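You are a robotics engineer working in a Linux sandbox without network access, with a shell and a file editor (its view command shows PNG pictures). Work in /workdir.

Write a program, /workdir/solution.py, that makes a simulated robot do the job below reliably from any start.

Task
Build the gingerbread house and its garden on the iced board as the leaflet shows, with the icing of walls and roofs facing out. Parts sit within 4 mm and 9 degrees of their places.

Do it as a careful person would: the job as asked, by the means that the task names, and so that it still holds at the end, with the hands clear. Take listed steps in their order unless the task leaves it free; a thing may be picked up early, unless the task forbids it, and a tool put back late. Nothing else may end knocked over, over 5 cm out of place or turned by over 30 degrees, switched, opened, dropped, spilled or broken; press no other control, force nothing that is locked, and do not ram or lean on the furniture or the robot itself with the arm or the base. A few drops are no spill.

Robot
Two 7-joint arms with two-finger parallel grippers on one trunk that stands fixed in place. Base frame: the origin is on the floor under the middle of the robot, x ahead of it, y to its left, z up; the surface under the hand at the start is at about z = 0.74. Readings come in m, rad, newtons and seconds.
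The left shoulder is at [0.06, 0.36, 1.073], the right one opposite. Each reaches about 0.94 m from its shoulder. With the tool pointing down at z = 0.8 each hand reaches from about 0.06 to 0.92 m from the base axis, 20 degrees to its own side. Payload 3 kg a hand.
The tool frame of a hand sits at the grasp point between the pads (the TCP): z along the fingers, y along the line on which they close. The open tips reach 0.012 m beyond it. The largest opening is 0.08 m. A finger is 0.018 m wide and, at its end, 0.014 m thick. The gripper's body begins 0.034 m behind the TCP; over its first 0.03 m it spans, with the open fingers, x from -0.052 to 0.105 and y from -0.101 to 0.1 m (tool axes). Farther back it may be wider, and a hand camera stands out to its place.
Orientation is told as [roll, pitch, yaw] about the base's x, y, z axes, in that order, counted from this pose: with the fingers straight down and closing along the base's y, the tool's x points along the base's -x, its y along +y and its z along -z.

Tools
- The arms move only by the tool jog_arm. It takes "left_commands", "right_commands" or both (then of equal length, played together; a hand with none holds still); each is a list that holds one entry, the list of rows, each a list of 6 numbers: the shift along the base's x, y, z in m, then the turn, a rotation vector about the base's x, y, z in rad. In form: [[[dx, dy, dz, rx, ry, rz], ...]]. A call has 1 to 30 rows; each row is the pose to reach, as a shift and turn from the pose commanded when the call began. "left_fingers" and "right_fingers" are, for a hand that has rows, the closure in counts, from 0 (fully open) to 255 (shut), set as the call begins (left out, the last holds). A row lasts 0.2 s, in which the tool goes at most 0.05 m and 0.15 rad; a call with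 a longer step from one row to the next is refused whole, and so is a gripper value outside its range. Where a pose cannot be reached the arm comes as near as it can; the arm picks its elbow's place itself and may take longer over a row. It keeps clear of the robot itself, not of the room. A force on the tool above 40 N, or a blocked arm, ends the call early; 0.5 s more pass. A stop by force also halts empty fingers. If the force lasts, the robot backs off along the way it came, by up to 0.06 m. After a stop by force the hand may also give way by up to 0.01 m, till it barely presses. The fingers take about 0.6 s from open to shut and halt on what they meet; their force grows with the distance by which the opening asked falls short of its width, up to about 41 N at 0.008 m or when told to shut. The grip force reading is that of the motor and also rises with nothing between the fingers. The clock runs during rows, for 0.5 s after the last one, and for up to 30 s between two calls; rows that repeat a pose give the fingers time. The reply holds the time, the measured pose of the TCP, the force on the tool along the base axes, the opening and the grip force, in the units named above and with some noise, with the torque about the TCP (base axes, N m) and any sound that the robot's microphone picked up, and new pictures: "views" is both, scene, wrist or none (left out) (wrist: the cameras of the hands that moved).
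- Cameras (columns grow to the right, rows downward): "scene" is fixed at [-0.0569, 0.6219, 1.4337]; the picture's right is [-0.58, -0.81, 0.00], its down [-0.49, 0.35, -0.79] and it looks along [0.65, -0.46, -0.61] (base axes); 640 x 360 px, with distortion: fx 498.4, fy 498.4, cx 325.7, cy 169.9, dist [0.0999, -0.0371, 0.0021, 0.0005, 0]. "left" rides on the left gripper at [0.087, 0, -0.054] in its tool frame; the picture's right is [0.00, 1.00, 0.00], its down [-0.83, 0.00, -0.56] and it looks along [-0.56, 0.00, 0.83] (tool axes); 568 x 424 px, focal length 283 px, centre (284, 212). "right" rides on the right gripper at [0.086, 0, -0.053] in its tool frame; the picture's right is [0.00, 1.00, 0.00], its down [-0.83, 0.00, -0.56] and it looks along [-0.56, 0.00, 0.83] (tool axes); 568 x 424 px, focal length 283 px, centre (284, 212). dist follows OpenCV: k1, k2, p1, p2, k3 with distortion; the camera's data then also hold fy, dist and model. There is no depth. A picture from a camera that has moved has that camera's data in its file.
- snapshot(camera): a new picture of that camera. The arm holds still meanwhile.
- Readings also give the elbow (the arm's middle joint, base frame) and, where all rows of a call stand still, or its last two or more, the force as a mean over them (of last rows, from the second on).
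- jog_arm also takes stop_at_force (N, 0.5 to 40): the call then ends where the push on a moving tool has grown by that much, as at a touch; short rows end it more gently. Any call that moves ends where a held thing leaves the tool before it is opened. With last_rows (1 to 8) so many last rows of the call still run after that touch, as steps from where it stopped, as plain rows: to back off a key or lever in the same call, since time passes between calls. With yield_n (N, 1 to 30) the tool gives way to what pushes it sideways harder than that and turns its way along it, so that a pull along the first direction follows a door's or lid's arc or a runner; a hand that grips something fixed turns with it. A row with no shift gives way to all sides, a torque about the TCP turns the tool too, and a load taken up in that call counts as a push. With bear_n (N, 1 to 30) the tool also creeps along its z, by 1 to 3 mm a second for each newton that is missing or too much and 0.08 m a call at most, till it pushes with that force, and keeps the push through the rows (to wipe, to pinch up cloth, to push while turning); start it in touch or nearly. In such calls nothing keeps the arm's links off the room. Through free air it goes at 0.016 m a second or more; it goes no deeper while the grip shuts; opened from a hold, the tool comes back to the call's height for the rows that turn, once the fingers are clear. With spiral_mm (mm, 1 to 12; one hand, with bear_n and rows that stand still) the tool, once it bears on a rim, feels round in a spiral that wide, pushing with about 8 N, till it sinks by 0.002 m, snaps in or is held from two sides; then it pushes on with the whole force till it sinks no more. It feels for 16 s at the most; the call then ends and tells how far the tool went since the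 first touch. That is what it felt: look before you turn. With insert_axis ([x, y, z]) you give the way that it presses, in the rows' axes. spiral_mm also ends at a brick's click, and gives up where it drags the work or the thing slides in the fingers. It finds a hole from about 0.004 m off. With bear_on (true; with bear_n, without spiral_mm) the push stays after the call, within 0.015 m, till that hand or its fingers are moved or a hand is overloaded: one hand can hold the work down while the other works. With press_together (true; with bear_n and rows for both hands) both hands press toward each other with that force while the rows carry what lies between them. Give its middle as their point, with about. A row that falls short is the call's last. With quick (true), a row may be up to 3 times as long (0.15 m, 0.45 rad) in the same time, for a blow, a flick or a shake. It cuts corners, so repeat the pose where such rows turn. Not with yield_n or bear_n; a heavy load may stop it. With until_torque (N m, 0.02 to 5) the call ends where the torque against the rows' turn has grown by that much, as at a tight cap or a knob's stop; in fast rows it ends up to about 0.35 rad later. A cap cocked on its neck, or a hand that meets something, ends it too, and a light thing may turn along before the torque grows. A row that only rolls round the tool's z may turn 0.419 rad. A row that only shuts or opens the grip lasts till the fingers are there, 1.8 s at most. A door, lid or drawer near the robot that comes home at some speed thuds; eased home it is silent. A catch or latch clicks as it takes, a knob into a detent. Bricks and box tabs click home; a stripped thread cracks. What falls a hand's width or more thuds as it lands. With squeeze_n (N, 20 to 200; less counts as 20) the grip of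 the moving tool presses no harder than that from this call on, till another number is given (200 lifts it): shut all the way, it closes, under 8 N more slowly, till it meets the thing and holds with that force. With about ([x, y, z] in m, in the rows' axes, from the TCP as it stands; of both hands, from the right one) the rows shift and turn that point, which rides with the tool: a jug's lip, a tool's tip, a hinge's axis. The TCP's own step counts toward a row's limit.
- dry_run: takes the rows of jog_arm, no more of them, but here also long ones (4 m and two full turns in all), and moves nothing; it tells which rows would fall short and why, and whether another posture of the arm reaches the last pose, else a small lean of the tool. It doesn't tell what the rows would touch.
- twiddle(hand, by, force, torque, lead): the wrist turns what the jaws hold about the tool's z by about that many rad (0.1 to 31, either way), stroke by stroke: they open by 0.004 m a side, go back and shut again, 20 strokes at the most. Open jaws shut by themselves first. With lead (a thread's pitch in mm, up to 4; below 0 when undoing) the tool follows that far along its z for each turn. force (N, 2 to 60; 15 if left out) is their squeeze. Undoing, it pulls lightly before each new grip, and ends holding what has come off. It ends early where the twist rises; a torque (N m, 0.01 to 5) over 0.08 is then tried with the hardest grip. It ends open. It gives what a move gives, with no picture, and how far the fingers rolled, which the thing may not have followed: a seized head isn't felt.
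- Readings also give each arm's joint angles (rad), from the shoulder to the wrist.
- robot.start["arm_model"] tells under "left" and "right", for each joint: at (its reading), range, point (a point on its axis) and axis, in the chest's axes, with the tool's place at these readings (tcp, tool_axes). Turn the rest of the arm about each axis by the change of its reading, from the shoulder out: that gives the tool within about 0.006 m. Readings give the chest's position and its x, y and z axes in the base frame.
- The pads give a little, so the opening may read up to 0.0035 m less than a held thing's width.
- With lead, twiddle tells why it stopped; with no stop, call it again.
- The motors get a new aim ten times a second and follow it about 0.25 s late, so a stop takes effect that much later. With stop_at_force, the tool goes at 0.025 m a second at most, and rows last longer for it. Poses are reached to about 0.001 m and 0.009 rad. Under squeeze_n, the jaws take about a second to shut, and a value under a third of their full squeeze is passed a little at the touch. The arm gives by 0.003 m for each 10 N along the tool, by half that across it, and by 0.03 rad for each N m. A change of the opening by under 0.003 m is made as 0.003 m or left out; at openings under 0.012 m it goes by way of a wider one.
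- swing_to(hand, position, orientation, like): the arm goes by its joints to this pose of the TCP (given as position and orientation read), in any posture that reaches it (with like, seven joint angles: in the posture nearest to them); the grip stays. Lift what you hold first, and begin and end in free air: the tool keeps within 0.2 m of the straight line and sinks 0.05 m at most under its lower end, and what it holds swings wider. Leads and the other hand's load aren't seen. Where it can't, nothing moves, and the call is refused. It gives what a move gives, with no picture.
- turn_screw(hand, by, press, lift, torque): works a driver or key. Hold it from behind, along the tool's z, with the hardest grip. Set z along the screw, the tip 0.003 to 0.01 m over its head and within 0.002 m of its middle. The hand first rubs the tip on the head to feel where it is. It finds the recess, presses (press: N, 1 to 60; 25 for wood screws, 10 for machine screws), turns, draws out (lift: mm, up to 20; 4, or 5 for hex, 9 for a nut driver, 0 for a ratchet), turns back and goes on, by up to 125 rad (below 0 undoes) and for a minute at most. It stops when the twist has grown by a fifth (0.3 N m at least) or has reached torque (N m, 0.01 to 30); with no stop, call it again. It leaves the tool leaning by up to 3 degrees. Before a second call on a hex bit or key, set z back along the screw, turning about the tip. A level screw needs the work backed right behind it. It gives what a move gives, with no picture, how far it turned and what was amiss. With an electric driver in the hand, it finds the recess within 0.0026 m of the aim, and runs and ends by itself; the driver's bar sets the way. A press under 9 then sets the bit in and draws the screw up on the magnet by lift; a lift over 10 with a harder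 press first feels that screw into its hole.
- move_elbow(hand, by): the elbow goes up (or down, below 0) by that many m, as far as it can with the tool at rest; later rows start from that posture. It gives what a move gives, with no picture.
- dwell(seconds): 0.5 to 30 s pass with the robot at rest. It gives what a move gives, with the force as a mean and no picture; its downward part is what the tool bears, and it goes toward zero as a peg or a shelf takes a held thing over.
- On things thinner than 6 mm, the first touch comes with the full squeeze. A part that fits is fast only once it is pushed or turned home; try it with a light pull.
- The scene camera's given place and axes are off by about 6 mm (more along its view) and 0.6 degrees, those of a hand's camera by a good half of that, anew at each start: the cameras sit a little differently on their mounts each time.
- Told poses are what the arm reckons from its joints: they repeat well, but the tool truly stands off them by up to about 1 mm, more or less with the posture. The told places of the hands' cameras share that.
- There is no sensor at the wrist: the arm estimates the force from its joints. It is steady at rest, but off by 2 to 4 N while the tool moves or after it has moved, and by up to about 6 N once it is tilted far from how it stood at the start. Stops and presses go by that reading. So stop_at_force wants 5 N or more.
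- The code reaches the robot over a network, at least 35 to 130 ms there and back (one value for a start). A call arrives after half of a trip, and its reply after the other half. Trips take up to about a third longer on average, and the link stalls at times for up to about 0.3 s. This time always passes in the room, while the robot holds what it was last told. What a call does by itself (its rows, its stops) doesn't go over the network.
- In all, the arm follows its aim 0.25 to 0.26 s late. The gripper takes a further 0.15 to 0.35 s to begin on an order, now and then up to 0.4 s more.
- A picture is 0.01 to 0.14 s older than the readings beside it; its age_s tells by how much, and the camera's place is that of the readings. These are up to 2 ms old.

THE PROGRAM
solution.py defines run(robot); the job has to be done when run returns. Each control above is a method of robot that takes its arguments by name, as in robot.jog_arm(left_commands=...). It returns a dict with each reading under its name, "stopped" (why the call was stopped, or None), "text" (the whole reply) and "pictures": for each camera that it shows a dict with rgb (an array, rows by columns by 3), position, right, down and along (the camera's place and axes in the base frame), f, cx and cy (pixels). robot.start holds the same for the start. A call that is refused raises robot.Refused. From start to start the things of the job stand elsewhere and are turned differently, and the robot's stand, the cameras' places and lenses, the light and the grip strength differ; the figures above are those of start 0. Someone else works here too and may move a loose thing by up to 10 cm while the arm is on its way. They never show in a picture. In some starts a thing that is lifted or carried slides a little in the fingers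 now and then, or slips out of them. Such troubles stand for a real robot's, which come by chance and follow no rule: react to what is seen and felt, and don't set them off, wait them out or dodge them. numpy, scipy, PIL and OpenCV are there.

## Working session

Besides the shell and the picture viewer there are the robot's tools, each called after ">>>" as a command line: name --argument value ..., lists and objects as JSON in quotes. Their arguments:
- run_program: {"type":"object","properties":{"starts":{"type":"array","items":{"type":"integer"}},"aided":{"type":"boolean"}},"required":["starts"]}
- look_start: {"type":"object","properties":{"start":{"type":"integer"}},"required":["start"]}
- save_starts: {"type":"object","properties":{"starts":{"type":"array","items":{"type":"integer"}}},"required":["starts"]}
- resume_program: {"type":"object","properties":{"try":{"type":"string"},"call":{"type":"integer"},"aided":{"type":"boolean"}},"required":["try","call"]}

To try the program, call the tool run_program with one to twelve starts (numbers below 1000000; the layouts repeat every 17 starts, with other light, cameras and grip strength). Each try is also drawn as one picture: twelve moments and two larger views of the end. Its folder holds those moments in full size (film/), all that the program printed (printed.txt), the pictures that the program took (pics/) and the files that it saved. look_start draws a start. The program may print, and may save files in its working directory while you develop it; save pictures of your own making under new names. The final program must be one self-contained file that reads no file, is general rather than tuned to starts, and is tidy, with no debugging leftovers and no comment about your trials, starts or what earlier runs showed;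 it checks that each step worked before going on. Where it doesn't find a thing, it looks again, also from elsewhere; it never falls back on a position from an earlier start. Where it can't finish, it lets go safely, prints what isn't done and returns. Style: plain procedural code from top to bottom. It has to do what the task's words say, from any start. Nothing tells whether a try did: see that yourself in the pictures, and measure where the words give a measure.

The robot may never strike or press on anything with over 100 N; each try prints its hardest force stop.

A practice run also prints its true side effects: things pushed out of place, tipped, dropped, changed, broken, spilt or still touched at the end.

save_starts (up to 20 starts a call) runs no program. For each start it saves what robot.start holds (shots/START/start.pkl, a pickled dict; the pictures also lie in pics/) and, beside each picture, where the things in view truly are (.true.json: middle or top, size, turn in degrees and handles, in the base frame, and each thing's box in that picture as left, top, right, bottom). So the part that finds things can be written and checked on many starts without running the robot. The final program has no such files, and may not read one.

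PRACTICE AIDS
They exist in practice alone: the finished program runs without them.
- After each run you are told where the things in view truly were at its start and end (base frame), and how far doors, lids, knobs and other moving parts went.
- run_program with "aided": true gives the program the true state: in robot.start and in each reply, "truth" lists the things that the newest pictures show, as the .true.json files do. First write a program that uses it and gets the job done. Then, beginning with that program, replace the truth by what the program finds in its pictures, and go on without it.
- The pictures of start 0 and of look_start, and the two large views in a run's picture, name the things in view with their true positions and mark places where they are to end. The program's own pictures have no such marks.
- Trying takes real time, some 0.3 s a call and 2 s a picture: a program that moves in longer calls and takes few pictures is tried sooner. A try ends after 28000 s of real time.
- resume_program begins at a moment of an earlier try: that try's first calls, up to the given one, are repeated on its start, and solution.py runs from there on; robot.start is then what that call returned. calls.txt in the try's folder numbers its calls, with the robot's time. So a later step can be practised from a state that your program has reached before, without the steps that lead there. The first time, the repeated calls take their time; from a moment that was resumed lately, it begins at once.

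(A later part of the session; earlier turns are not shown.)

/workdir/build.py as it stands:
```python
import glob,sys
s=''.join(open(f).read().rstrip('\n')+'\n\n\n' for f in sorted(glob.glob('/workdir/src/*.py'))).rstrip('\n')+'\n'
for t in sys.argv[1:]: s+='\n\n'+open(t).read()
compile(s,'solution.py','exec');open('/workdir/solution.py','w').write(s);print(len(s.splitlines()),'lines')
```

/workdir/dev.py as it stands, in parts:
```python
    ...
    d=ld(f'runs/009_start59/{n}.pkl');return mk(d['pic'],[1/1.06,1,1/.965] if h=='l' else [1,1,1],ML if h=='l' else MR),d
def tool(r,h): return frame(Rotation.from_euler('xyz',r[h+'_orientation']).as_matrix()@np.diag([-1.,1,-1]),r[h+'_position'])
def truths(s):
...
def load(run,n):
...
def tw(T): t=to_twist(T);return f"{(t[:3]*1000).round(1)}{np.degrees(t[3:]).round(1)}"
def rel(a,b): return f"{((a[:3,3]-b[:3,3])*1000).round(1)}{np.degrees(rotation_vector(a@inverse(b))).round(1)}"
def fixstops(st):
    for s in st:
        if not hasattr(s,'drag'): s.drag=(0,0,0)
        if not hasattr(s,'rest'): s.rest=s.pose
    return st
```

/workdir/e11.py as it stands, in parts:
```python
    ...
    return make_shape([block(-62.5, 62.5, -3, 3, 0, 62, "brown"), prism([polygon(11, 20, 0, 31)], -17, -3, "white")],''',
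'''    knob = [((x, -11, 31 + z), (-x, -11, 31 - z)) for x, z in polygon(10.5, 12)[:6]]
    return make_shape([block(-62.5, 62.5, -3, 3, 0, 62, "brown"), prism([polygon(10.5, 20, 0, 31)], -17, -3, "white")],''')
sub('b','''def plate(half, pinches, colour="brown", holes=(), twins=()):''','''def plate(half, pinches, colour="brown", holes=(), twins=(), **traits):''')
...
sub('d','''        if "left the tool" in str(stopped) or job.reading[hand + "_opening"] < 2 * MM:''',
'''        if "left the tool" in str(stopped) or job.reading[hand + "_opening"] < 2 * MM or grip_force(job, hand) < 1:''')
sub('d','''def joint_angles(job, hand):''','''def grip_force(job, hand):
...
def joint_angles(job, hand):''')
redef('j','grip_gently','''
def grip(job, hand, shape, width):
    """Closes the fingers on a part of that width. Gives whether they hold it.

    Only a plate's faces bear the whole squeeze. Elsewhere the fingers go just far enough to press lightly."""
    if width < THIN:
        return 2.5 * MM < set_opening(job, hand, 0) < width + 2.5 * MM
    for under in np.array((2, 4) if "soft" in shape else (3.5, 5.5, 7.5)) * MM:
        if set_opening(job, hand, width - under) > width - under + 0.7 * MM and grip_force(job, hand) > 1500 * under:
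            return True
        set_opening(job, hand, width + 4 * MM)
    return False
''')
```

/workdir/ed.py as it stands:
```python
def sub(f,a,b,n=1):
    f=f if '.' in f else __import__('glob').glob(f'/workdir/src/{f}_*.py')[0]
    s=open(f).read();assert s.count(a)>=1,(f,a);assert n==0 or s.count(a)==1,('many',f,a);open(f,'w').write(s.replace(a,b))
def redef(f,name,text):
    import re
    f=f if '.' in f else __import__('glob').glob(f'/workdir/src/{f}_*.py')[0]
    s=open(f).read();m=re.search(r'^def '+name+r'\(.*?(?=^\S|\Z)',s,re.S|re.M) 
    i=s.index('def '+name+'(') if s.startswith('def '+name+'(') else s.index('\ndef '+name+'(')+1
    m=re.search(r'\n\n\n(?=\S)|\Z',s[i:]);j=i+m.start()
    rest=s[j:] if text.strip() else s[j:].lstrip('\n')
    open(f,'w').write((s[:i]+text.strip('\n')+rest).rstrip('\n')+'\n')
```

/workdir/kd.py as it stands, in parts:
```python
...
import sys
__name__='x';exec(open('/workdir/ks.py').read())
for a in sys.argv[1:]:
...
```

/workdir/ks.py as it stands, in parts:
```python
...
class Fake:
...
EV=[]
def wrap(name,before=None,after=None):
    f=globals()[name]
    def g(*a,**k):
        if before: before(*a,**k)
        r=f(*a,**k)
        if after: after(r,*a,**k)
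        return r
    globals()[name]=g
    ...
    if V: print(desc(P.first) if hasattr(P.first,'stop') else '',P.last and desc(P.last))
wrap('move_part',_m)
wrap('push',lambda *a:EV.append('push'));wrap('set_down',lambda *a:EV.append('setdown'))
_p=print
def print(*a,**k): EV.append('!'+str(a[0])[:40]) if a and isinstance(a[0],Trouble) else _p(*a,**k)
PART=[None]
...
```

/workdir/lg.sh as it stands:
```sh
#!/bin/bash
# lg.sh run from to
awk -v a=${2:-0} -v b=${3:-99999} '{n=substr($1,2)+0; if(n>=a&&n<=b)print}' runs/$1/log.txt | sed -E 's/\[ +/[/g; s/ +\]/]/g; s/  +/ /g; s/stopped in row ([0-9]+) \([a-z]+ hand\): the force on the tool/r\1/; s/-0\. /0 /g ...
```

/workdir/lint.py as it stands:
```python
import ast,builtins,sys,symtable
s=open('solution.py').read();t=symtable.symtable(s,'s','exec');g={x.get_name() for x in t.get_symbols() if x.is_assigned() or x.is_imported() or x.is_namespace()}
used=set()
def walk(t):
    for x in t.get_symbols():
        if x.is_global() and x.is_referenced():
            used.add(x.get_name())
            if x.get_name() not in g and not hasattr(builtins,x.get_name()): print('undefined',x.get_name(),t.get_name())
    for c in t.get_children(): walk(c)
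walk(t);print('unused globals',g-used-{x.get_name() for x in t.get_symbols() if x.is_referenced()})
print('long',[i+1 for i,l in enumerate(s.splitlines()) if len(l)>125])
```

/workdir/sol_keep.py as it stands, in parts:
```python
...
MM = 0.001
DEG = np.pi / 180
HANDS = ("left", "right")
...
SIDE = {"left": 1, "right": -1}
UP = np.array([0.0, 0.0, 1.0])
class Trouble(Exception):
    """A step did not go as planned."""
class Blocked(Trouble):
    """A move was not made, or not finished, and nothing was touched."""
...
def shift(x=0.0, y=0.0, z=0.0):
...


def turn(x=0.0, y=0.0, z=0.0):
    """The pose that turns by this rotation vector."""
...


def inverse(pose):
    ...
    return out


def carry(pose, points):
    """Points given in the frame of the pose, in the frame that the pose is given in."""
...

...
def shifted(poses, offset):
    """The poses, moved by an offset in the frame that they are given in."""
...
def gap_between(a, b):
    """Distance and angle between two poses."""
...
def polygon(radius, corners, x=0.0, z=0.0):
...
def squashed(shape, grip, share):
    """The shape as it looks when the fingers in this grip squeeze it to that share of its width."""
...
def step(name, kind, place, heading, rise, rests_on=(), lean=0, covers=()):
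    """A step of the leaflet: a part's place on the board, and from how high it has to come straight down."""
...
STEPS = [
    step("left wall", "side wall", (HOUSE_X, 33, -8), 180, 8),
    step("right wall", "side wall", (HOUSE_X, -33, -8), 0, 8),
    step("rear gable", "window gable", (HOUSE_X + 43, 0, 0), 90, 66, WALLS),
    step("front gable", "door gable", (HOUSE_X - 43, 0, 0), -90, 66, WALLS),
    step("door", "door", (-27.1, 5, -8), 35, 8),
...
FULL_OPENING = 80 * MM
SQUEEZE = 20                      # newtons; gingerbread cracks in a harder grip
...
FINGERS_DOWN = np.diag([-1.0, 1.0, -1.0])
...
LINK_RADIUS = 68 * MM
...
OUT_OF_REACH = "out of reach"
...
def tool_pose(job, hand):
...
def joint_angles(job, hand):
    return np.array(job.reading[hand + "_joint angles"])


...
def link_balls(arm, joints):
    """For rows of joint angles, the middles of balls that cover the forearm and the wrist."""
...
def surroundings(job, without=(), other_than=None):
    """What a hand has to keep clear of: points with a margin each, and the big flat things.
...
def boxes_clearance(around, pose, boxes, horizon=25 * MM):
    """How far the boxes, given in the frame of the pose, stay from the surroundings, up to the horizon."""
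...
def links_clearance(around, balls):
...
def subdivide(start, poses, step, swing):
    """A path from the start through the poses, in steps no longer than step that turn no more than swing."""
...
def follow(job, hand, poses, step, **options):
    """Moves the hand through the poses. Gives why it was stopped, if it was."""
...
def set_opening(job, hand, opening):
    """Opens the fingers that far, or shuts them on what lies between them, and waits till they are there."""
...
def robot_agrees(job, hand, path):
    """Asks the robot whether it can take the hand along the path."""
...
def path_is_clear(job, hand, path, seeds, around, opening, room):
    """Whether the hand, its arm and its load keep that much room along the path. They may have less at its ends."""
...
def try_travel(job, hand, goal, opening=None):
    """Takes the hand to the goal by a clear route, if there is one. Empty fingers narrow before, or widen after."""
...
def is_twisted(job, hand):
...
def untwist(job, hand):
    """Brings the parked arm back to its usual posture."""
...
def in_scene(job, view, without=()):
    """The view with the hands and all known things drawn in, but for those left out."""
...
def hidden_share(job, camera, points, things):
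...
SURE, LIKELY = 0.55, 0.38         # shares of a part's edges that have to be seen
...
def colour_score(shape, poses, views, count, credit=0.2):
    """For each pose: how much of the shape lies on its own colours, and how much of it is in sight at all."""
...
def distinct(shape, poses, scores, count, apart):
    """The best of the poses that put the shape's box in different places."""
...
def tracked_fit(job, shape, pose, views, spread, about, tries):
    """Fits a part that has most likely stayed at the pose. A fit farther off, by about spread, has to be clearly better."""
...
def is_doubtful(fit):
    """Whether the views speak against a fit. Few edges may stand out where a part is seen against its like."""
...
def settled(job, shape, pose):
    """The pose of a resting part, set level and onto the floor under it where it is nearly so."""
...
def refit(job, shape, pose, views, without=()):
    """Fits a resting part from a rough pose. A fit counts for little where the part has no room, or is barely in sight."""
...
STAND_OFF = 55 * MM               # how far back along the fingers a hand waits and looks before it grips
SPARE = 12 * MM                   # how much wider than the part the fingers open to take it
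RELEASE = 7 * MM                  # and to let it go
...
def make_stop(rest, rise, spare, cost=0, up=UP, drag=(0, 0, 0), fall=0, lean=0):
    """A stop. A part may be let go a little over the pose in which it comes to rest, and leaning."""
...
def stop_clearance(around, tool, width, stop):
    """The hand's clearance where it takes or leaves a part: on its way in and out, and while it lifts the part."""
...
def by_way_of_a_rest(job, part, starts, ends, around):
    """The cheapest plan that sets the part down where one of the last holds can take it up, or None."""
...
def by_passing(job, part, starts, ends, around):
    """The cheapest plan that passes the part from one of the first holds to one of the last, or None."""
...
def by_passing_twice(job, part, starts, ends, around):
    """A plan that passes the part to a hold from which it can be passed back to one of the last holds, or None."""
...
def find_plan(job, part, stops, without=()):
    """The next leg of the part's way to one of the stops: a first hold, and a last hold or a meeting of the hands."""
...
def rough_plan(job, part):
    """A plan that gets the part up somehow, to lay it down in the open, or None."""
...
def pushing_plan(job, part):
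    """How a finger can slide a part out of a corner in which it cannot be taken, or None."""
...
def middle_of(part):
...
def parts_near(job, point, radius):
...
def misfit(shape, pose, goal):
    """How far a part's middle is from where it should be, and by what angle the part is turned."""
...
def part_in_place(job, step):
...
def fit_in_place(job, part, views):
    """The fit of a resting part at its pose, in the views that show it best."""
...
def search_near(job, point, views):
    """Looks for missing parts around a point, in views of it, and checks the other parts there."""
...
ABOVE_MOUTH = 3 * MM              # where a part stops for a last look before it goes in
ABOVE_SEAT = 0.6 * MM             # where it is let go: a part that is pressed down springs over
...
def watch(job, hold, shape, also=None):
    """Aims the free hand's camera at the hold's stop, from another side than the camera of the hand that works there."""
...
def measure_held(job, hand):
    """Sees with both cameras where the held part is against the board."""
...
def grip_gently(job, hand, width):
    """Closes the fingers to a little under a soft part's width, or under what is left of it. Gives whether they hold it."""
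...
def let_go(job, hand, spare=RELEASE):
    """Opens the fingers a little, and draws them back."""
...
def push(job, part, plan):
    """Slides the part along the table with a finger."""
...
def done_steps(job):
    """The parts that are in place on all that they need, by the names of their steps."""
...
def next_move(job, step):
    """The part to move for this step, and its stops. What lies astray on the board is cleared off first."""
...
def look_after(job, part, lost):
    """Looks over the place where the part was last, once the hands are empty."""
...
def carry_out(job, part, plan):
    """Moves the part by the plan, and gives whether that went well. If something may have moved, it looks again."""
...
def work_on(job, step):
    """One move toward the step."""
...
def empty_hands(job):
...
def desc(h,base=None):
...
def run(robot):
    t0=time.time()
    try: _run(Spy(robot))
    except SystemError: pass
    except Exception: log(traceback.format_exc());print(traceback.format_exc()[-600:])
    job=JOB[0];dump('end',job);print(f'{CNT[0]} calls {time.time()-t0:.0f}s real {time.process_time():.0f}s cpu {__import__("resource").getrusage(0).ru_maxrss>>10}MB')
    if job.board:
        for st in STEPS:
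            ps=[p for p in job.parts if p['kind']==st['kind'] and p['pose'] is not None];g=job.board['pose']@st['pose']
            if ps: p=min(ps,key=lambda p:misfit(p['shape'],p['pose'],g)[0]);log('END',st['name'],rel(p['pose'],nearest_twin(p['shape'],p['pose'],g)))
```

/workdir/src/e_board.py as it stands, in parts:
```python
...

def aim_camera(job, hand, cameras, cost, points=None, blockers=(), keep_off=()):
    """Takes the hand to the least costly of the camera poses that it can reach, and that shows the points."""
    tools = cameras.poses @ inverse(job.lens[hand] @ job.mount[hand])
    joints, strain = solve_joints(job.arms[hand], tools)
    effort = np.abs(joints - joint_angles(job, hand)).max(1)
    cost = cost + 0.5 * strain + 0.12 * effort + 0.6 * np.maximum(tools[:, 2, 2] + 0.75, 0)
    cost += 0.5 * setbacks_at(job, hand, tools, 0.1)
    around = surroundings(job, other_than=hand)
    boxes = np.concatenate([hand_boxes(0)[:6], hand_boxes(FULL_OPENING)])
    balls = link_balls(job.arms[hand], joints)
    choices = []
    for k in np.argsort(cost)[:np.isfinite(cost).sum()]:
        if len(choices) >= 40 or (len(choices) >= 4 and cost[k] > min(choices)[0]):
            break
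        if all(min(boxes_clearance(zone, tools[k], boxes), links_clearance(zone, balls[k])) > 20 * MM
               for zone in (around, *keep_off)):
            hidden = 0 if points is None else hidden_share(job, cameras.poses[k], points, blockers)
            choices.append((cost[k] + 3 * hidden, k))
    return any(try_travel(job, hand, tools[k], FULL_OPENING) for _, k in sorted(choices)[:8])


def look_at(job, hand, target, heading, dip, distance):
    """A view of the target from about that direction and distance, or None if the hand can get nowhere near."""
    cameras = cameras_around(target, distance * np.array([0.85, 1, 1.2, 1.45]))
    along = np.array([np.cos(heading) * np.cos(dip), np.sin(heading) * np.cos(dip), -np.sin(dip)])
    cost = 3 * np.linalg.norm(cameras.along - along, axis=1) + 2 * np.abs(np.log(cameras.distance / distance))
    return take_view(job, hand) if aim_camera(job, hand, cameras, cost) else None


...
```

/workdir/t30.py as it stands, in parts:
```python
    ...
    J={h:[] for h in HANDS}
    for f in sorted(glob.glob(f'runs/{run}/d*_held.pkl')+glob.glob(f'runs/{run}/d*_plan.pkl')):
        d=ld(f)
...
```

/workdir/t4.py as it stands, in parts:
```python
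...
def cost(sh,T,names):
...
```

```bash
cd /workdir && export OMP_NUM_THREADS=1 OPENBLAS_NUM_THREADS=1; python - <<'E'
s=open('e11.py').read()
i=s.index("redef('j','grip_gently'")
s=s[:i].replace("grip_force(job, hand) < 1:","grip_force(job, hand) < 0.7:")
s=s.replace("""    knob = [((x, -11, 31 + z), (-x, -11, 31 - z)) for x, z in polygon(10.5, 12)[:6]]
""","""    knob = [((10.5 * np.cos(a), -11, 31 + 10.5 * np.sin(a)), (-10.5 * np.cos(a), -11, 31 - 10.5 * np.sin(a)))
            for a in np.arange(0, 180, 30) * DEG]
""")
s+='''
redef('j','grip_gently',\'\'\'
def squeeze(job, hand, shape, width, least):
    """Closes the fingers on a part of about that width. Gives the opening at which they hold it, or 0.

    Only a plate's faces bear the whole squeeze. Elsewhere the fingers go just far enough to press lightly."""
    if width < THIN:
        return set_opening(job, hand, 0)
    under, enough = (2 * MM, 2) if "soft" in shape else (3.5 * MM, 4)
    for opening in np.arange(width - under, least - under, -3.2 * MM):
        set_opening(job, hand, opening)
        if grip_force(job, hand) > enough:
            return job.reading[hand + "_opening"]
    return 0
\'\'\')
sub('j',\'\'\'        low, high = (0, FULL_OPENING) if hasattr(hold, "rough") else hold.width + np.array([-7.5, 2.5]) * MM
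        low = max(low, 2.5 * MM)
        if grip_gently(job, hand, hold.width) if "soft" in part["shape"] else low < set_opening(job, hand, 0) < high:
\'\'\',\'\'\'        low, high = hold.width + np.array((-20, 20) if hasattr(hold, "rough") else (-7.5, 2.5)) * MM
        low = max(low, 2.5 * MM)
        if low < squeeze(job, hand, part["shape"], hold.width, low) < high:
\'\'\')
sub('j',\'\'\'STIFFNESS = 13.5\'\'\',\'\'\'PRESSED = 1 * MM                  # but a fir that hangs by its points would be dragged along by the opening fingers
THIN = 7 * MM                     # a grip narrower than this is on a plate's faces
STIFFNESS = 13.5\'\'\')
redef('j','fit_held',\'\'\'
def swung_poses(job, shape, pose, tool, views):
    """By its colour, the poses to which a held part has most likely swung between the pads."""
    moves = np.tile(np.eye(4), (4000, 1, 1))
    moves[:, :3, :3] = Rotation.from_euler("y", job.random.uniform(-np.pi, np.pi, (len(moves), 1))).as_matrix()
    moves[:, [0, 2], 3] = job.random.normal(0, 7 * MM, (len(moves), 2))
    poses = tool @ moves @ inverse(tool) @ pose
    return distinct(shape, poses, colour_score(shape, poses, views, 80, 0.7)[0], 5, 5 * MM)


def fit_held(job, hand, views):
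    """Fits the part that the hand holds. It may have slid and turned between the pads."""
    part, shape = job.held[hand], job.held[hand]["shape"]
    if job.width[hand] > THIN:
        squeezed = min(grip_force(job, hand), SQUEEZE) / STIFFNESS
        shape = squashed(shape, inverse(job.in_hand[hand]), 1 - squeezed / job.width[hand])
    tool = shifted(tool_pose(job, hand), job.sag[hand])
    play = 1 if job.width[hand] < THIN else 3
    spread = np.array([4 * MM, play * 0.3 * MM, 4 * MM, play * 0.005, 0.07, play * 0.005])
    pose, views = tool @ job.in_hand[hand], [in_scene(job, view, [part]) for view in views]
    fit = tracked_fit(job, shape, pose, views, spread, tool, 20)
    if fit.sureness < LIKELY:
        swung = max((tracked_fit(job, shape, start, views, spread, tool, 4)
                     for start in swung_poses(job, shape, pose, tool, views)), key=lambda each: each.sureness * each.merit)
        fit = swung if swung.sureness > SURE and swung.merit > fit.merit else fit
    if is_doubtful(fit):
        raise Trouble(f"the {part['kind']} is not seen well in the {hand} hand")
    part["pose"], job.in_hand[hand] = fit.pose, inverse(tool) @ fit.pose
\'\'\')
sub('j',\'\'\'def squeeze(job\'\'\',\'\'\'def sees_load(job, hand):
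    """Looks at the held part, wherever the hand is. Gives whether it was seen."""
    part = job.held[hand]
    try:
        watch(job, SimpleNamespace(hand=hand, grip=inverse(job.in_hand[hand]), width=job.width[hand],
                                   joints=joint_angles(job, hand), stop=make_stop(part["pose"], 0, RELEASE)), part["shape"])
        measure_held(job, hand)
    except Trouble as trouble:
        print(trouble)
        return False
    return True


def squeeze(job\'\'\')
sub('j',\'\'\'    around, drop = surroundings(job, [part]), stop.up * (stop.rise + ABOVE_MOUTH)
\'\'\',\'\'\'    around, drop = surroundings(job, [part]), stop.up * (stop.rise + ABOVE_MOUTH)
    short = -PRESSED if "pointed" in shape and hold.width > THIN else ABOVE_SEAT
\'\'\')
sub('j','shifted(above, ABOVE_SEAT * stop.up - drop)','shifted(above, short * stop.up - drop)')
sub('j','shifted(job.aim[hand], ABOVE_SEAT * UP)','shifted(job.aim[hand], short * UP)')
sub('j',\'\'\'            let_go(job, hand)
            part["pose"] = stop.rest\'\'\',\'\'\'            roomy = stop_clearance(around, job.aim[hand], hold.width, make_stop(stop.pose, 0, SPARE)) > 2.5 * MM
            let_go(job, hand, SPARE if roomy else RELEASE)
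            part["pose"] = stop.rest\'\'\')
sub('j','def let_go(job, hand, spare=RELEASE):','def let_go(job, hand, spare):')
sub('j',\'\'\'        let_go(job, hand)
        raise\'\'\',\'\'\'        let_go(job, hand, RELEASE)
        raise\'\'\')
# 3 watcher
sub('e',\'\'\'    choices = []
    for k in np.argsort(cost)[:np.isfinite(cost).sum()]:
        if len(choices) >= 40 or (len(choices) >= 4 and cost[k] > min(choices)[0]):
            break
        if all(min(boxes_clearance(zone, tools[k], boxes), links_clearance(zone, balls[k])) > 20 * MM
               for zone in (around, *keep_off)):
            hidden = 0 if points is None else hidden_share(job, cameras.poses[k], points, blockers)
            choices.append((cost[k] + 3 * hidden, k))
    return any(try_travel(job, hand, tools[k], FULL_OPENING) for _, k in sorted(choices)[:8])\'\'\',
\'\'\'    choices, hidden = [], {}
    for k in np.argsort(cost)[:np.isfinite(cost).sum()]:
        if len(choices) >= 4 and cost[k] > choices[0][0]:
            break
        place = cameras.heading[k], cameras.dip[k], cameras.distance[k]
        if len(choices) >= 8 and cost[k] + 3 * hidden.get(place, 0) > choices[7][0]:
            continue
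        if all(min(boxes_clearance(zone, tools[k], boxes), links_clearance(zone, balls[k])) > 20 * MM
               for zone in (around, *keep_off)):
            if place not in hidden:
                hidden[place] = 0 if points is None else hidden_share(job, cameras.poses[k], points, blockers)
            choices = sorted(choices + [(cost[k] + 3 * hidden[place], k)])
    return any(try_travel(job, hand, tools[k], FULL_OPENING) for _, k in choices[:8])\'\'\')
sub('j',\'\'\'    points = carry(shifted(stop.pose, stop.up * (stop.rise + ABOVE_MOUTH))\'\'\',\'\'\'    wrist = link_balls(job.arms[hold.hand], hold.joints[None])[0, -1]
    cost += 4 * np.maximum(SIDE[hand] * (wrist[1] - cameras.poses[:, 1, 3]), 0)
    points = carry(shifted(stop.pose, stop.up * (stop.rise + ABOVE_MOUTH))\'\'\')
# 7 arms
sub('d',\'\'\'        groups.append((link_balls(job.arms[other], joint_angles(job, other)[None])[0], LINK_RADIUS))
\'\'\',\'\'\'        forearm = link_balls(job.arms[other], joint_angles(job, other)[None])[0]
        groups += [(forearm, LINK_RADIUS), (np.linspace(job.arms[other]["points"][1], forearm[0], 4)[:3], UPPER_RADIUS)]
\'\'\')
sub('d','LINK_RADIUS = 68 * MM\\n','LINK_RADIUS = 68 * MM\\nUPPER_RADIUS = 115 * MM           # of the upper arm and the shoulder\\n')
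sub('d','BOX_CORNERS =','SIDESTEPS = np.array([(0, 0.25, 0.05), (0, 0.15, 0), (0.08, 0.1, 0.05), (-0.1, 0.1, 0.1), (0, 0, 0.1), (0, 0.06, 0)])\\nBOX_CORNERS =')
sub('d',\'\'\'    parked = any(gap_between(job.aim[hand], goal)[0] < 5 * MM or try_travel(job, hand, goal) for goal in goals)
    if parked and not job.held[hand] and is_twisted(job, hand):
        untwist(job, hand)
    return parked
\'\'\',\'\'\'    for _ in range(3):
        if any(gap_between(job.aim[hand], goal)[0] < 5 * MM or try_travel(job, hand, goal) for goal in goals):
            if not job.held[hand] and is_twisted(job, hand):
                untwist(job, hand)
            return True
        if not step_aside(job, hand):
            break
    return False


def step_aside(job, hand):
    """Draws the hand straight toward its own side, without turning it. Gives whether there was room for that."""
    around, opening = surroundings(job, other_than=hand), job.reading[hand + "_opening"]
    for way in SIDESTEPS * (1, SIDE[hand], 1):
        path = subdivide(job.aim[hand], [job.aim[hand], shifted(job.aim[hand], way)], 15 * MM, 1)
        seeds = np.tile(joint_angles(job, hand), (len(path), 1))
        if path_is_clear(job, hand, path, seeds, around, opening, 8 * MM) and robot_agrees(job, hand, path):
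            return not follow(job, hand, path[-1:], 30 * MM)
    return False
\'\'\')
sub('d',\'\'\'            if stopped:
                raise (Blocked if stopped == OUT_OF_REACH else Trouble)(f"the {hand} hand was stopped on its way: {stopped}")\'\'\',
\'\'\'            if stopped == OUT_OF_REACH:
                raise Blocked(f"the {hand} hand falls short on its way")
            if stopped:
                job.doubts.append(np.r_[job.aim[hand][:2, 3], job.table + 0.03])
                raise Trouble(f"the {hand} hand was stopped on its way: {stopped}")\'\'\')
sub('g',\'\'\'def by_way_of_a_rest(job, part, starts, ends, around):
    """The cheapest plan that sets the part down where one of the last holds can take it up, or None."""\'\'\',
\'\'\'def by_way_of_a_rest(job, part, starts, ends, around, most):
    """The cheapest plan that sets the part down where a last hold can take it up at less than that cost, or None."""\'\'\')
sub('g','        if again:\\n','        if again and again.cost < most:\\n')
sub('g',\'\'\'    return (by_way_of_a_rest(job, part, starts, ends, around) or direct or by_passing(job, part, starts, ends, around)
            or by_passing_twice(job, part, starts, ends, around))\'\'\',\'\'\'    return (by_way_of_a_rest(job, part, starts, ends, around, direct.cost - 1 if direct else np.inf) or direct
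            or by_passing(job, part, starts, ends, around) or by_passing_twice(job, part, starts, ends, around))\'\'\')
# 4, 5 review
sub('f',\'\'\'def icing_forward(\'\'\',\'\'\'def best_nearby(job, shape, fit, without=()):
    """The fit, or a better one just beside it: a line of icing may have passed for an edge."""
    nudges = [shift(x=x * MM, z=z * MM) for x, z in ((10, 0), (-10, 0), (0, 10), (0, -10))
              if fit.sureness < CERTAIN and shape["radius"] > 25 * MM]
    return max([fit] + [refit(job, shape, fit.pose @ nudge, fit.views, without) for nudge in nudges],
               key=lambda each: each.merit)


def icing_forward(\'\'\')
sub('f','SURE, LIKELY = 0.55, 0.38         # shares','CERTAIN, SURE, LIKELY = 0.8, 0.55, 0.38    # shares')
sub('f',\'\'\'    return max([best] + [refit(job, shape, pose, best.views) for pose in (best.pose, *flipped)], key=lambda fit: fit.merit)\'\'\',
\'\'\'    fits = [best] + [refit(job, shape, pose, best.views) for pose in (best.pose, *flipped)]
    return best_nearby(job, shape, max(fits, key=lambda fit: fit.merit))\'\'\')
redef('i','review',\'\'\'
def review(job, part, views, doubt):
    """Checks a resting part in views from all round. It gets a new pose if it has moved, and none if it is gone."""
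    shape, pose, stayed = part["shape"], part["pose"], fit_in_place(job, part, views)
    same = misfit(shape, stayed.pose, pose)[0] < 1.5 * MM
    if stayed.sureness > CERTAIN and same or stayed.evidence < 40:
        return
    starts = [stayed.pose] + [pose @ turn(x=angle * DEG) for angle in (-12, 12) if shape["plate"]]
    moved = max((refit(job, shape, start, stayed.views, [part]) for start in starts), key=lambda fit: fit.merit)
    moved = best_nearby(job, shape, moved, [part])
    if moved.sureness > max(SURE, stayed.sureness + 0.2) and moved.evidence > 0.7 * stayed.evidence:
        part["pose"] = settled(job, shape, moved.pose)
    elif stayed.sureness > SURE and not same:
        part["pose"] = settled(job, shape, stayed.pose)
    elif stayed.sureness < doubt:
        part["pose"] = None
\'\'\')
sub('i',\'\'\'def on_board(\'\'\',\'\'\'def is_built_on(job, part):
    """Whether the part is in its place with another one on it. That one hides it, and would show if it had moved."""
    names = {step["name"] for step in STEPS if step["kind"] == part["kind"] and part_in_place(job, step) is part}
    return any(names & set(step["rests_on"]) and part_in_place(job, step) for step in STEPS)


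def on_board(\'\'\')
sub('i','        fit = close and fit_in_place(job, part, close)','        fit = close and not is_built_on(job, part) and fit_in_place(job, part, close)')
sub('i',\'\'\'        for part in parts_near(job, point, 0.15):
            review(job, part, views, doubt)\'\'\',\'\'\'        for part in sorted(parts_near(job, point, 0.15), key=lambda each: -middle_of(each)[2]):
            if not is_built_on(job, part):
                review(job, part, views, doubt)\'\'\')
# 6, 8 main
sub('z',\'\'\'        if not (isinstance(trouble, Blocked) or any(job.held.values())):
            look_after(job, part, isinstance(trouble, Dropped))
        return False
    return True
\'\'\',\'\'\'        holders = [hand for hand in HANDS if job.held[hand]]
        if not (isinstance(trouble, Blocked) or holders and sees_load(job, holders[0])):
            empty_hands(job)
            look_after(job, part, bool(holders) or isinstance(trouble, Dropped))
        return False
    return True
\'\'\')
sub('z',\'\'\'        plan = rough_plan(job, part)
        if plan:
            return carry_out(job, part, plan) and look_after(job, part, True)
        plan = pushing_plan(job, part)
        if plan:
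            push(job, part, plan)
            return look_after(job, part, True)
\'\'\',\'\'\'        part["cornered"] = part.get("cornered", 0) + 1
        ways = [(rough_plan, carry_out), (pushing_plan, push)]
        for planner, mover in ways if part["cornered"] % 3 else ways[::-1]:
            plan = planner(job, part)
            if plan:
                return mover(job, part, plan) and look_after(job, part, True)
\'\'\')
sub('j',\'\'\'    part["pose"] = shifted(part["pose"], plan.stroke)\'\'\',\'\'\'    part["pose"] = shifted(part["pose"], plan.stroke)
    return True\'\'\')
'''
open('e11.py','w').write(s)
E
python e11.py && python build.py && python lint.py | cut -c1-150; grep -n "TROUBLE\|REVIEW\|search \|NEAR" runs/020_start123/log.txt | cut -c1-150 | sed -n 1,24p; grep -n "TROUBLE" runs/020_start127/log.txt | cut -c1-150
```

```text
2732 lines
unused globals {'run'}
long [915, 983, 1379, 1405, 1428, 1852, 1924, 1961, 2015, 2039, 2086, 2113, 2283]
2:[71 116s]     search roof s0.57 [572.8 559.1 742.7][-90.8 -24.   22.8]
3:[71 116s]     search side wall s0.59 [731.  343.3 742.7][  0.1  -0.2 -90.3]
4:[71 116s]     search ridge s0.59 [664.7 344.  743.2][-5.5 -5.  89.6]
5:[71 116s]     search tall fir foot s0.42 [806.6 484.8 736.5][  2.4   1.  -88.2]
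6:[71 116s]     search chimney s0.36 [595.6 357.4 739. ][  3.7   0.3 -14.5]
64:[252 483s] TROUBLE the left hand did not get hold of the roof: stopped in row 5 (left hand): the force on the tool changed by as much as was asked;
65:[285 544s]   NEAR [ 0.54 -0.15  0.76] 2s missing [] 0
71:[298 571s] TROUBLE the left hand did not get hold of the roof: stopped in row 5 (left hand): the force on the tool changed by as much as was asked;
72:[331 632s]   NEAR [ 0.54 -0.15  0.76] 2s missing [] 0
99:[422 809s] TROUBLE the roof slipped out of the left hand s0.98 n272
100:[447 852s]     search roof s0.44 [556.6 543.1 754.4][-100.1  -18.6   15.3]
101:[447 852s]     search roof s0.44 [534.6 599.7 742.1][ -19.2  102.9 -125.9]
102:[447 852s]   NEAR [0.56 0.57 0.76] 3s missing [] 0
106:[455 872s] TROUBLE the roof is not seen where it was s0.28 n307
107:[482 914s]   NEAR [0.55 0.57 0.76] 1s missing [] 0
144:[616 1132s] TROUBLE the roof is not seen well in the left hand s0.30 n278
155:[641 1174s] TROUBLE the roof is not seen where it was s0.09 n134
156:[674 1240s]   REVIEW side wall [ 1.2  1.  -0. ][ 0.  -0.   0.5] s0.29
157:[674 1240s]   REVIEW door gable [ 0.   1.7 -0. ][-0.  0.  1.] s0.37
158:[674 1240s]   REVIEW roof lost s0.11
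159:[674 1240s]     search roof s0.14 [721.5  52.  789.2][  17.9 -132.3  -96.1]
160:[674 1240s]     search roof s0.20 [724.8  57.6 817.6][  13.9 -148.1  -65.6]
161:[674 1240s]   NEAR [0.71 0.07 0.78] 6s missing ['roof'] 1
162:[711 1310s]     search roof None
125:[456 777s] TROUBLE the tall fir tip has not stayed where it was let go s0.00 n362
147:[531 927s] TROUBLE the left hand did not get hold of the tall fir foot: stopped in row 8 (left hand): the force on the tool changed by as much as 
200:[716 1261s] TROUBLE the red gumdrop has slid too far in the right hand s0.38 n141
259:[928 1690s] TROUBLE the right hand was stopped on its way: stopped in row 13 (right hand): the force on the tool passed its limit at 40 N (the rea
263:[930 1692s] TROUBLE the right hand was stopped on its way: stopped in row 3 (right hand): the force on the tool passed its limit at 40 N (the read
266:[932 1693s] TROUBLE the right hand was stopped on its way: out of reach s0.00 n0
270:[940 1703s] TROUBLE the fence is not seen well in the right hand s0.00 n238
274:[946 1710s] TROUBLE the fence is not seen well in the right hand s0.11 n159
278:[951 1720s] TROUBLE the fence is not seen well in the right hand s0.00 n168
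281:[953 1730s] TROUBLE the right hand was stopped on its way: out of reach s0.00 n168
285:[955 1741s] TROUBLE the fence slipped out of the right hand s0.00 n168
293:[1007 1856s] TROUBLE the fence has slid in the right hand s0.67 n386
```

```bash
cd /workdir && export OMP_NUM_THREADS=1 OPENBLAS_NUM_THREADS=1; cat > t50.py <<'E'
from dev import *
def rev(run,n):
    job,vs,d=load(run,f'{n:04d}_near');old=[p['pose'] for p in job.parts];t=time.time()
    h=search_near(job,d['point'],vs)
    print(run,n,f'{time.time()-t:.0f}s',[(p['kind'],'lost' if p['pose'] is None else 'new '+tw(p['pose']) if o is None else rel(p['pose'],o)) for p,o in zip(job.parts,old) if p['pose'] is not o],len(h))
for run in sys.argv[1:]:
    for f in sorted(glob.glob(f'runs/{run}/d*_near.pkl'))[:6]: rev(run,int(f.split('/d')[-1][:4]))
E
sed -i '1a import sys' t50.py; python t50.py 020_start123 020_start120 2>&1 | cut -c1-330 &
cat > t51.py <<'E'
from dev import *
for n in (270,274,278):
    job,vs,d=load('020_start127',f'{n:04d}_trouble');t=time.time();old=job.in_hand['right']
    vs=[on_board(job,v) for v in vs];job.sag['right']=vs[0]['sag']
    try: fit_held(job,'right',vs);print(n,'ok',rel(job.in_hand['right'],old),f'{time.time()-t:.0f}s')
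    except Trouble as e: print(n,e)
E
python t51.py; wait
```

```text
020_start123 285 2s [('roof', '[ 9.5  5.6 -0.3][-0.1 -0.1  0.1]')] 0
020_start123 331 3s [('roof', '[ 9.4  5.9 -0.7][-0.1 -0.2  0. ]')] 0
020_start123 447 4s [('roof', 'new [559.2 544.7 756.6][-103.4  -16.4   19.9]')] 0
020_start123 482 1s [] 0
020_start123 674 5s [('roof', 'lost')] 1
020_start123 777 4s [('roof', '[ 0.4  1.8 -1. ][ 0.7 -0.1  0.1]')] 1
020_start120 557 6s [('short fir foot', '[-1.3  0.3  0.6][-0.1 12.5 -0.5]'), ('short fir tip', 'lost')] 0
020_start120 659 3s [('fence', '[1.9 7.8 1.5][ -0. -23.   0.]')] 0
020_start120 701 4s [] 0
020_start120 743 6s [('short fir tip', '[-2.2  4.5 -4.4][ -1.2  -0.9 -13.4]')] 0
020_start120 783 5s [] 0
020_start120 888 6s [('door', '[ 0.9  1.3 -0. ][ 0.  -0.   0.2]'), ('roof', '[0.7 2.1 0.5][-0.1  0.1  0.5]'), ('tall fir tip', '[-0.1  1.7  0. ][ 0.  -0.   0.2]')] 0Traceback (most recent call last):
  File "/workdir/t51.py", line 3, in <module>
    job,vs,d=load('020_start127',f'{n:04d}_trouble');t=time.time();old=job.in_hand['right']
             ~~~~^^^^^^^^^^^^^^^^^^^^^^^^^^^^^^^^^^^
  File "/workdir/dev.py", line 64, in load
    f=sorted(glob.glob(f'/workdir/runs/{run}/d{n:04d}_*.pkl' if isinstance(n,int) else f'/workdir/runs/{run}/d{n}*.pkl'))[0];d=ld(f)
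      ~~~~~~~~~~~~~~~~~~~~~~~~~~~~~~~~~~~~~~~~~~~~~~~~~~~~~~~~~~~~~~~~~~~~~~~~~~~~~~~~~~~~~~~~~~~~~~~~~~~~~~~~~~~~~~~~~~~^^^
IndexError: list index out of range
```

```bash
cd /workdir && export OMP_NUM_THREADS=1 OPENBLAS_NUM_THREADS=1; sed -i 's/(270,274,278)/(940,946,951)/' t51.py; python t51.py; grep -n "TROUBLE\|watch" runs/020_start125/log.txt | cut -c1-150 | sed -n 5,12p; cat t43.py | head -20
```

```text
940 ok [68.5 -0.   2. ][ 0.5 90.9  0.1] 1s
946 ok [68.5 -0.1  1.4][ 1.  91.1  0.5] 1s
951 ok [68.5 -0.3  1.2][ 1.2 91.2  0.9] 1s
46:[206 391s]   watch [873.2 -77.1 975.6][ 103.5 -113.8  -88.4]
57:[239 443s]   watch [ 832.7   59.8 1015. ][ 109.5 -120.3  -72.1]
67:[273 504s]   watch [ 705.1  243.  1209. ][151.2 -55.5   9.9]
81:[343 634s]   watch [ 438.3 -353.6  838.6][106.8  89.2  95.8]
90:[372 686s]   watch [873.2 -77.1 975.6][ 103.5 -113.8  -88.4]
99:[398 733s]   watch [ 644.6 -134.5 1004.8][ 20.  148.7  85.6]
108:[424 770s]   watch [ 713.8 -131.3  979.6][ -45.2 -123.4  -86.1]
117:[451 811s]   watch [ 529.2  -34.1 1050.3][ 53.8 128.9  74.3]
from dev import *
import sys
job,vs,d=load(sys.argv[1],f'{int(sys.argv[2]):04d}_plan');part=job.parts[d['part']];stops=fixstops(d['stops'])
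around=surroundings(job,[part]);grips=grips_of(part['shape'])
S=varied(first_holds(job,part,around),25);EA=all_holds(job,grips,stops,around);E=varied(EA,40)
for h in EA: print(desc(h))
for s in waiting_stops(job,part,around)[::2]:
    p=carrying(job,S,[s],around);src=source_stops(job,dict(part,pose=s.pose))
    print(s.pose[:3,3],p and desc(p.last),[(a:=carrying(job,EE,src,around,n)) and desc(a.last) for EE,n in((E,.002),(EA,.0006))])
for f in job.fixtures[2:]: print(tw(f['pose']),f['shape']['box'][:,0])
```

```bash
cd /workdir && export OMP_NUM_THREADS=1 OPENBLAS_NUM_THREADS=1; cat > t52.py <<'E'
# whole kinematic build from the first plan dump: python t52.py run...
import sys
__name__='x';exec(open('/workdir/ks.py').read())
W=[]
_hs=hidden_share
def _w(r,job,hold,shape,also=None):
    if job.watching:
        h=job.watching[0];W.append(h[0]+str((job.aim[h]@job.lens[h])[:3,3].round(2)))
wrap('watch',None,_w)
def _m2(job,part,P): W.append((desc(P.first) if hasattr(P.first,'stop') else '')+' > '+(desc(P.last) if P.last else 'meet'))
wrap('move_part',_m2)
for run in sys.argv[1:]:
    job,_,d=load(run,os.path.basename(sorted(glob.glob(f'runs/{run}/d*_plan.pkl'))[0])[1:-4]);job.setbacks={h:[] for h in HANDS};job.robot=Fake(job)
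    out=[];t0=time.time()
    for st in STEPS:
        EV.clear();W.clear();t=time.time()
        for leg in range(8):
            if st['name'] in done_steps(job): break
            PART[0]=next_move(job,st)[0]
            try: work_on(job,st)
            except Stuck as e: EV.append('STUCK');break
            except Trouble as e: EV.append('!'+str(e)[:40])
        if os.environ.get('SHOW') and any(k in st['name'] for k in os.environ['SHOW'].split(',')): _p('  ',st['name'],*W,f'{time.time()-t:.0f}s')
        out.append(('' if st['name'] in done_steps(job) else 'FAIL ')+'+'.join(e.replace('>put','') for e in EV))
    _p(run,*out,f'{time.time()-t0:.0f}s',flush=True)
E
(SHOW="door,tip,fence" python t52.py 020_start125 020_start129 > o1 2>&1 &  SHOW="tip,fence" python t52.py 020_start120 014_start9 > o2 2>&1; wait); cat o1 o2
```

```text
   door l w6 p[ 7  0 45] z[-0.01 -0.71 -0.71] c1.1 g8.0 s0.0 > l w6 p[ 7  0 45] z[ 0.58  0.41 -0.71] c3.0 g2.8 s1.0 r[ 0.87 -0.08  0.98] 4s
   tall fir tip l w37 p[ 0  0 64] z[-0.  0. -1.] c1.4 g8.0 s0.0 > l w37 p[ 0  0 64] z[ 0. -0. -1.] c1.4 g8.0 s0.0 r[0.58 0.03 1.  ] 3s
   short fir tip r w32 p[ 0  0 48] z[-0.  0. -1.] c1.3 g8.0 s0.0 > r w32 p[ 0  0 48] z[ 0. -0. -1.] c1.3 g6.3 s0.0 l[0.89 0.22 0.97] 4s
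   left fence l w6 p[ 0  0 28] z[ 0. -0. -1.] c0.2 g8.0 s0.0 > l w6 p[ 0  0 28] z[ 0. -0. -1.] c0.4 g6.5 s0.0 r[0.31 0.17 0.88] 8s
   right fence r w6 p[ 2  0 29] z[ 0.    0.26 -0.97] c0.2 g8.0 s0.0 > r w6 p[ 2  0 29] z[ 0.    0.26 -0.97] c0.7 g8.0 s0.0 l[0.31 0.13 0.88] 6s
020_start125 l6(g5) r6(g7) l6(g8) l6(g8) l6(g3) l21(g6) l21(g8) l6(g4) l27(g8) l6(g8) r6(g8) l37(g8) r32(g6) r17(g5) r17(g3) l17(g6) r17(g4) l6(g7) r6(g8) 108s
   door r w6 p[-1  0 29] z[-0.    0.26 -0.97] c0.3 g8.0 s0.0 > r w6 p[-1  0 29] z[ 0.   -0.26 -0.97] c0.3 g8.0 s0.0 l[ 0.38 -0.11  0.87] l w6 p[-13   0  38] z[ 0.   -0.71 -0.71] c1.3 g8.0 s0.0 > l w6 p[-13   0  38] z[ 0.58  0.41 -0.71] c1.7 g5.6 s0.0 r[ 0.36 -0.3   0.91] 14s
   tall fir tip l w37 p[ 0  0 64] z[ 0.  0. -1.] c1.2 g8.0 s0.0 > l w37 p[ 0  0 64] z[ 0. -0. -1.] c1.2 g8.0 s0.0 r[ 0.55 -0.11  1.05] 3s
   short fir tip r w32 p[ 0  0 48] z[-0.  0. -1.] c1.3 g8.0 s0.0 > r w32 p[ 0  0 48] z[ 0. -0. -1.] c1.3 g6.3 s0.0 l[0.79 0.08 0.97] 3s
   left fence r w6 p[-2  0 29] z[ 0.   -0.26 -0.97] c0.2 g8.0 s0.0 > r w6 p[-2  0 29] z[ 0.   -0.26 -0.97] c0.3 g7.5 s0.0 l[0.72 0.24 0.88] 5s
   right fence r w6 p[ 5  0 28] z[-0.    0.5  -0.87] c0.4 g6.5 s0.0 > r w6 p[ 5  0 28] z[ 0.    0.5  -0.87] c0.9 g6.5 s0.0 l[ 0.2  -0.09  0.88] 4s
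020_start129 l6(g8) r6(g8) r6(g8) l6(g8) r6>rest(g8)+l6(g6) l21(g7) l21(g8) r6(g4) l23(g7) l6(g8) r6(g8) l37(g8) r32(g6) l17(g4) l17(g4) l17(g5) r17(g4) r6(g7) r6(g6) 101s
   tall fir tip l w37 p[ 0  0 64] z[-0. -0. -1.] c1.5 g8.0 s0.0 > l w37 p[ 0  0 64] z[ 0. -0. -1.] c1.5 g8.0 s0.0 r[ 0.57 -0.08  1.  ] 3s
   short fir tip r w32 p[ 0  0 48] z[ 0. -0. -1.] c1.7 g8.0 s0.0 > r w32 p[ 0  0 48] z[ 0. -0. -1.] c1.7 g6.3 s0.0 l[0.63 0.11 0.97] 3s
   left fence r w6 p[-2  0 29] z[-0.   -0.26 -0.97] c0.2 g8.0 s0.0 > r w6 p[-2  0 29] z[ 0.   -0.26 -0.97] c0.3 g7.5 s0.0 l[0.83 0.29 0.88] 5s
   right fence r w6 p[ 0  0 28] z[-0. -0. -1.] c0.3 g8.0 s0.0 > r w6 p[ 0  0 28] z[ 0. -0. -1.] c0.3 g6.5 s0.0 l[ 0.36 -0.02  0.88] 6s
020_start120 l6(g5) r6(g5) r6(g8) l6(g8) r6(g8)+l6(g5) l21(g8) r21(g8) l6(g4) l27(g8) l6(g8) r6(g8) l37(g8) r32(g6) l17(g4) r17(g5) l17(g6) r17(g6) r6(g7) r6(g6) 108s
   tall fir tip l w37 p[ 0  0 63] z[ 0.26 -0.   -0.97] c1.2 g8.0 s0.0 > l w37 p[ 0  0 63] z[ 0.   -0.26 -0.97] c2.3 g8.0 s1.0 r[0.63 0.18 1.01] 2s
   short fir tip r w41 p[ 0 -2 31] z[ 0.42  0.   -0.91] c2.2 g8.0 s0.6 > r w41 p[ 0 -2 31] z[ 0.    0.5  -0.87] c2.6 g6.6 s0.0 l[0.65 0.28 1.02] 3s
   left fence l w6 p[ 0  0 28] z[ 0.  0. -1.] c0.2 g8.0 s0.0 > l w6 p[ 0  0 28] z[ 0.  0. -1.] c0.3 g6.5 s0.0 r[0.38 0.15 0.88] 9s
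   right fence r w6 p[ 0  0 28] z[ 0.  0. -1.] c0.3 g8.0 s0.0 > r w6 p[ 0  0 28] z[ 0.  0. -1.] c0.3 g6.5 s0.0 l[0.45 0.29 0.92] 5s
014_start9 l6(g5) l6(g5) r6>rest(g8)+l6(g8) l6(g8) l6(g3) l21(g8) l21(g8) l6(g4) l26(g6) l6(g8) r6(g8) l37(g8) r41(g7) r17(g3) l17(g4) r17(g4) r17(g4) l6(g6) r6(g7) 97s
```

```bash
cd /workdir && export OMP_NUM_THREADS=1 OPENBLAS_NUM_THREADS=1; ./lg.sh 020_start125 190 250 200 | head -16; cat > t53.py <<'E'
from dev import *
import sys,inspect
job,vs,d=load(sys.argv[1],f'{int(sys.argv[2]):04d}_plan');part=job.parts[d['part']];P=find_plan(job,part,fixstops(d['stops']));print(desc(P.first),desc(P.last))
src=open('src/e_board.py').read();src=src[src.index('def aim_camera'):src.index('def look_at')]
src=src.replace("    return any(try_travel","    for c,k in choices[:10]: print(round(c,2),round(cost[k],2),round(hidden[cameras.heading[k], cameras.dip[k], cameras.distance[k]],2),cameras.poses[k][:3,3],np.degrees([cameras.heading[k],cameras.dip[k],cameras.roll[k]]))\n    print(len(choices),len(hidden));return True\n    return any(try_travel")
exec(src)
T=P.first.stop.pose@P.first.grip@shift(z=-STAND_OFF);h=P.first.hand
job.reading=dict(job.reading);job.reading[h+'_position']=T[:3,3];job.reading[h+'_orientation']=Rotation.from_matrix(T[:3,:3]@FINGERS_DOWN).as_euler('xyz');job.reading[h+'_joint angles']=P.first.joints
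t=time.time();watch(job,P.last,part['shape'],P.first);print(time.time()-t)
E
python t53.py 020_start125 197
```

```text
[192 359s] held s0.62 n236 stay/5 ch [0. -0.3 0.2][0 -0.1 -0.] goal [-0.1 0.1 1.][-0.3 -0.3 -0.] TRUE[-0.4 -0.1 0.7] y-90 tilt1
[196 364s] PLACED door gable s0.74 n306 stay/2 [-0.3 0.2 0.][0. 0.1 -0.1] TRUE[0.5 0.1 1.7] y-90 tilt0
[196 364s] STEP door
[196 364s] PLAN door 2s l w6 p[13 0 38] z[-0.01 -0.71 -0.71] c1.3 g5.4 s0.0 > l w6 p[13 0 38] z[0.58 0.41 -0.71] c2.8 g5.2 s1.0 GOAL
[206 391s] watch [873.2 -77.1 975.6][103.5 -113.8 -88.4]
[207 392s] grip s0.92 c1.0 n121 MOVED from 0.76/2 [-0.3 -0.9 0.][-0.7 -0.2 -0.1] TRUE[0.1 0.6 1.4] y-90 tilt0
[211 399s] opening 0.0054 F [2.1, -2.2, 0.3]
[218 414s] held s0.71 n53 stay/4 ch [0.4 -0.2 -0.][0. 0. -0.1] goal [0.1 1. 28.][-0.1 0. 0.] TRUE[-0.1 0.1 1.4] y35 tilt1
[221 417s] held s0.84 n52 MOVED from 0.59/2 ch [-1.4 -1. -5.5][-1. 1.4 0.] goal [-1.5 -0.9 5.7][-1.2 1.4 -0.] TRUE[1. 0.6 6.8] y35 tilt1
[225 421s] held s0.73 n51 stay/2 ch [-0.4 0.3 0.][0 0. 0.1] goal [-0.8 0.2 10.6][0 0.1 0.] TRUE[0.7 0.9 6.7] y35 tilt1
[226 421s] STOP left r7 changed by as much F [1.3, 0.5, 2.2] at [0.6332, 0.1478, 0.7994]
[229 426s] held s0.72 n53 stay/2 ch [0.1 -0.1 -0.][0. 0. -0.] goal [0.5 0.3 2.1][0 0.1 0.] TRUE[0.5 0.9 7.2] y35 tilt1
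[233 430s] PLACED door s0.68 n116 stay/5 [0.4 0.4 2.1][0. 0.1 0.] TRUE[-16.4 -11.3 -5.8] y21 tilt90
[233 430s] STEP left roof
[233 430s] PLAN roof 1s l w22 p[0 -17 27] z[-0.26 -0.04 -0.97] c0.9 g6.4 s0.0 > l w22 p[0 -17 27] z[0. -0.5 -0.87] c1.0 g8.0 s0.0 GOAL
[239 443s] watch [832.7 59.8 1015.][109.5 -120.3 -72.1]Traceback (most recent call last):
  File "/workdir/t53.py", line 3, in <module>
    job,vs,d=load(sys.argv[1],f'{int(sys.argv[2]):04d}_plan');part=job.parts[d['part']];P=find_plan(job,part,fixstops(d['stops']));print(desc(P.first),desc(P.last))
             ~~~~^^^^^^^^^^^^^^^^^^^^^^^^^^^^^^^^^^^^^^^^^^^^
  File "/workdir/dev.py", line 64, in load
    f=sorted(glob.glob(f'/workdir/runs/{run}/d{n:04d}_*.pkl' if isinstance(n,int) else f'/workdir/runs/{run}/d{n}*.pkl'))[0];d=ld(f)
      ~~~~~~~~~~~~~~~~~~~~~~~~~~~~~~~~~~~~~~~~~~~~~~~~~~~~~~~~~~~~~~~~~~~~~~~~~~~~~~~~~~~~~~~~~~~~~~~~~~~~~~~~~~~~~~~~~~~^^^
IndexError: list index out of range
```

```bash
cd /workdir && export OMP_NUM_THREADS=1 OPENBLAS_NUM_THREADS=1; python t53.py 020_start125 196
```

```text
l w6 p[13  0 38] z[-0.01 -0.71 -0.71] c1.5 g5.4 s0.0 l w6 p[13  0 38] z[ 0.58  0.41 -0.71] c3.0 g5.2 s1.0Traceback (most recent call last):
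  File "/workdir/src/d_arm.py", line 274, in robot_agrees
    reply = job.robot.dry_run(**{hand + "_commands": [rows_to(job, hand, path)[picks].tolist()]})
            ^^^^^^^^^^^^^^^^^
AttributeError: 'NoneType' object has no attribute 'dry_run'

During handling of the above exception, another exception occurred:

Traceback (most recent call last):
  File "/workdir/t53.py", line 9, in <module>
    t=time.time();watch(job,P.last,part['shape'],P.first);print(time.time()-t)
                  ~~~~~^^^^^^^^^^^^^^^^^^^^^^^^^^^^^^^^^^
  File "/workdir/src/j_work.py", line 30, in watch
    job.watching = aim_camera(job, hand, cameras, cost, points, blockers, keep_off) and (hand, job.aim[hand], stop.pose)
                   ~~~~~~~~~~^^^^^^^^^^^^^^^^^^^^^^^^^^^^^^^^^^^^^^^^^^^^^^^^^^^^^^
  File "/workdir/src/e_board.py", line 72, in aim_camera
    return any(try_travel(job, hand, tools[k], FULL_OPENING) for _, k in choices[:8])
  File "/workdir/src/e_board.py", line 72, in <genexpr>
    return any(try_travel(job, hand, tools[k], FULL_OPENING) for _, k in choices[:8])
               ~~~~~~~~~~^^^^^^^^^^^^^^^^^^^^^^^^^^^^^^^^^^^
  File "/workdir/src/d_arm.py", line 333, in try_travel
    route = find_route(job, hand, goal, surroundings(job, other_than=hand), min(now, opening))
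  File "/workdir/src/d_arm.py", line 323, in find_route
    if robot_agrees(job, hand, path):
       ~~~~~~~~~~~~^^^^^^^^^^^^^^^^^
  File "/workdir/src/d_arm.py", line 275, in robot_agrees
    except job.robot.Refused:
           ^^^^^^^^^^^^^^^^^
AttributeError: 'NoneType' object has no attribute 'Refused'
```

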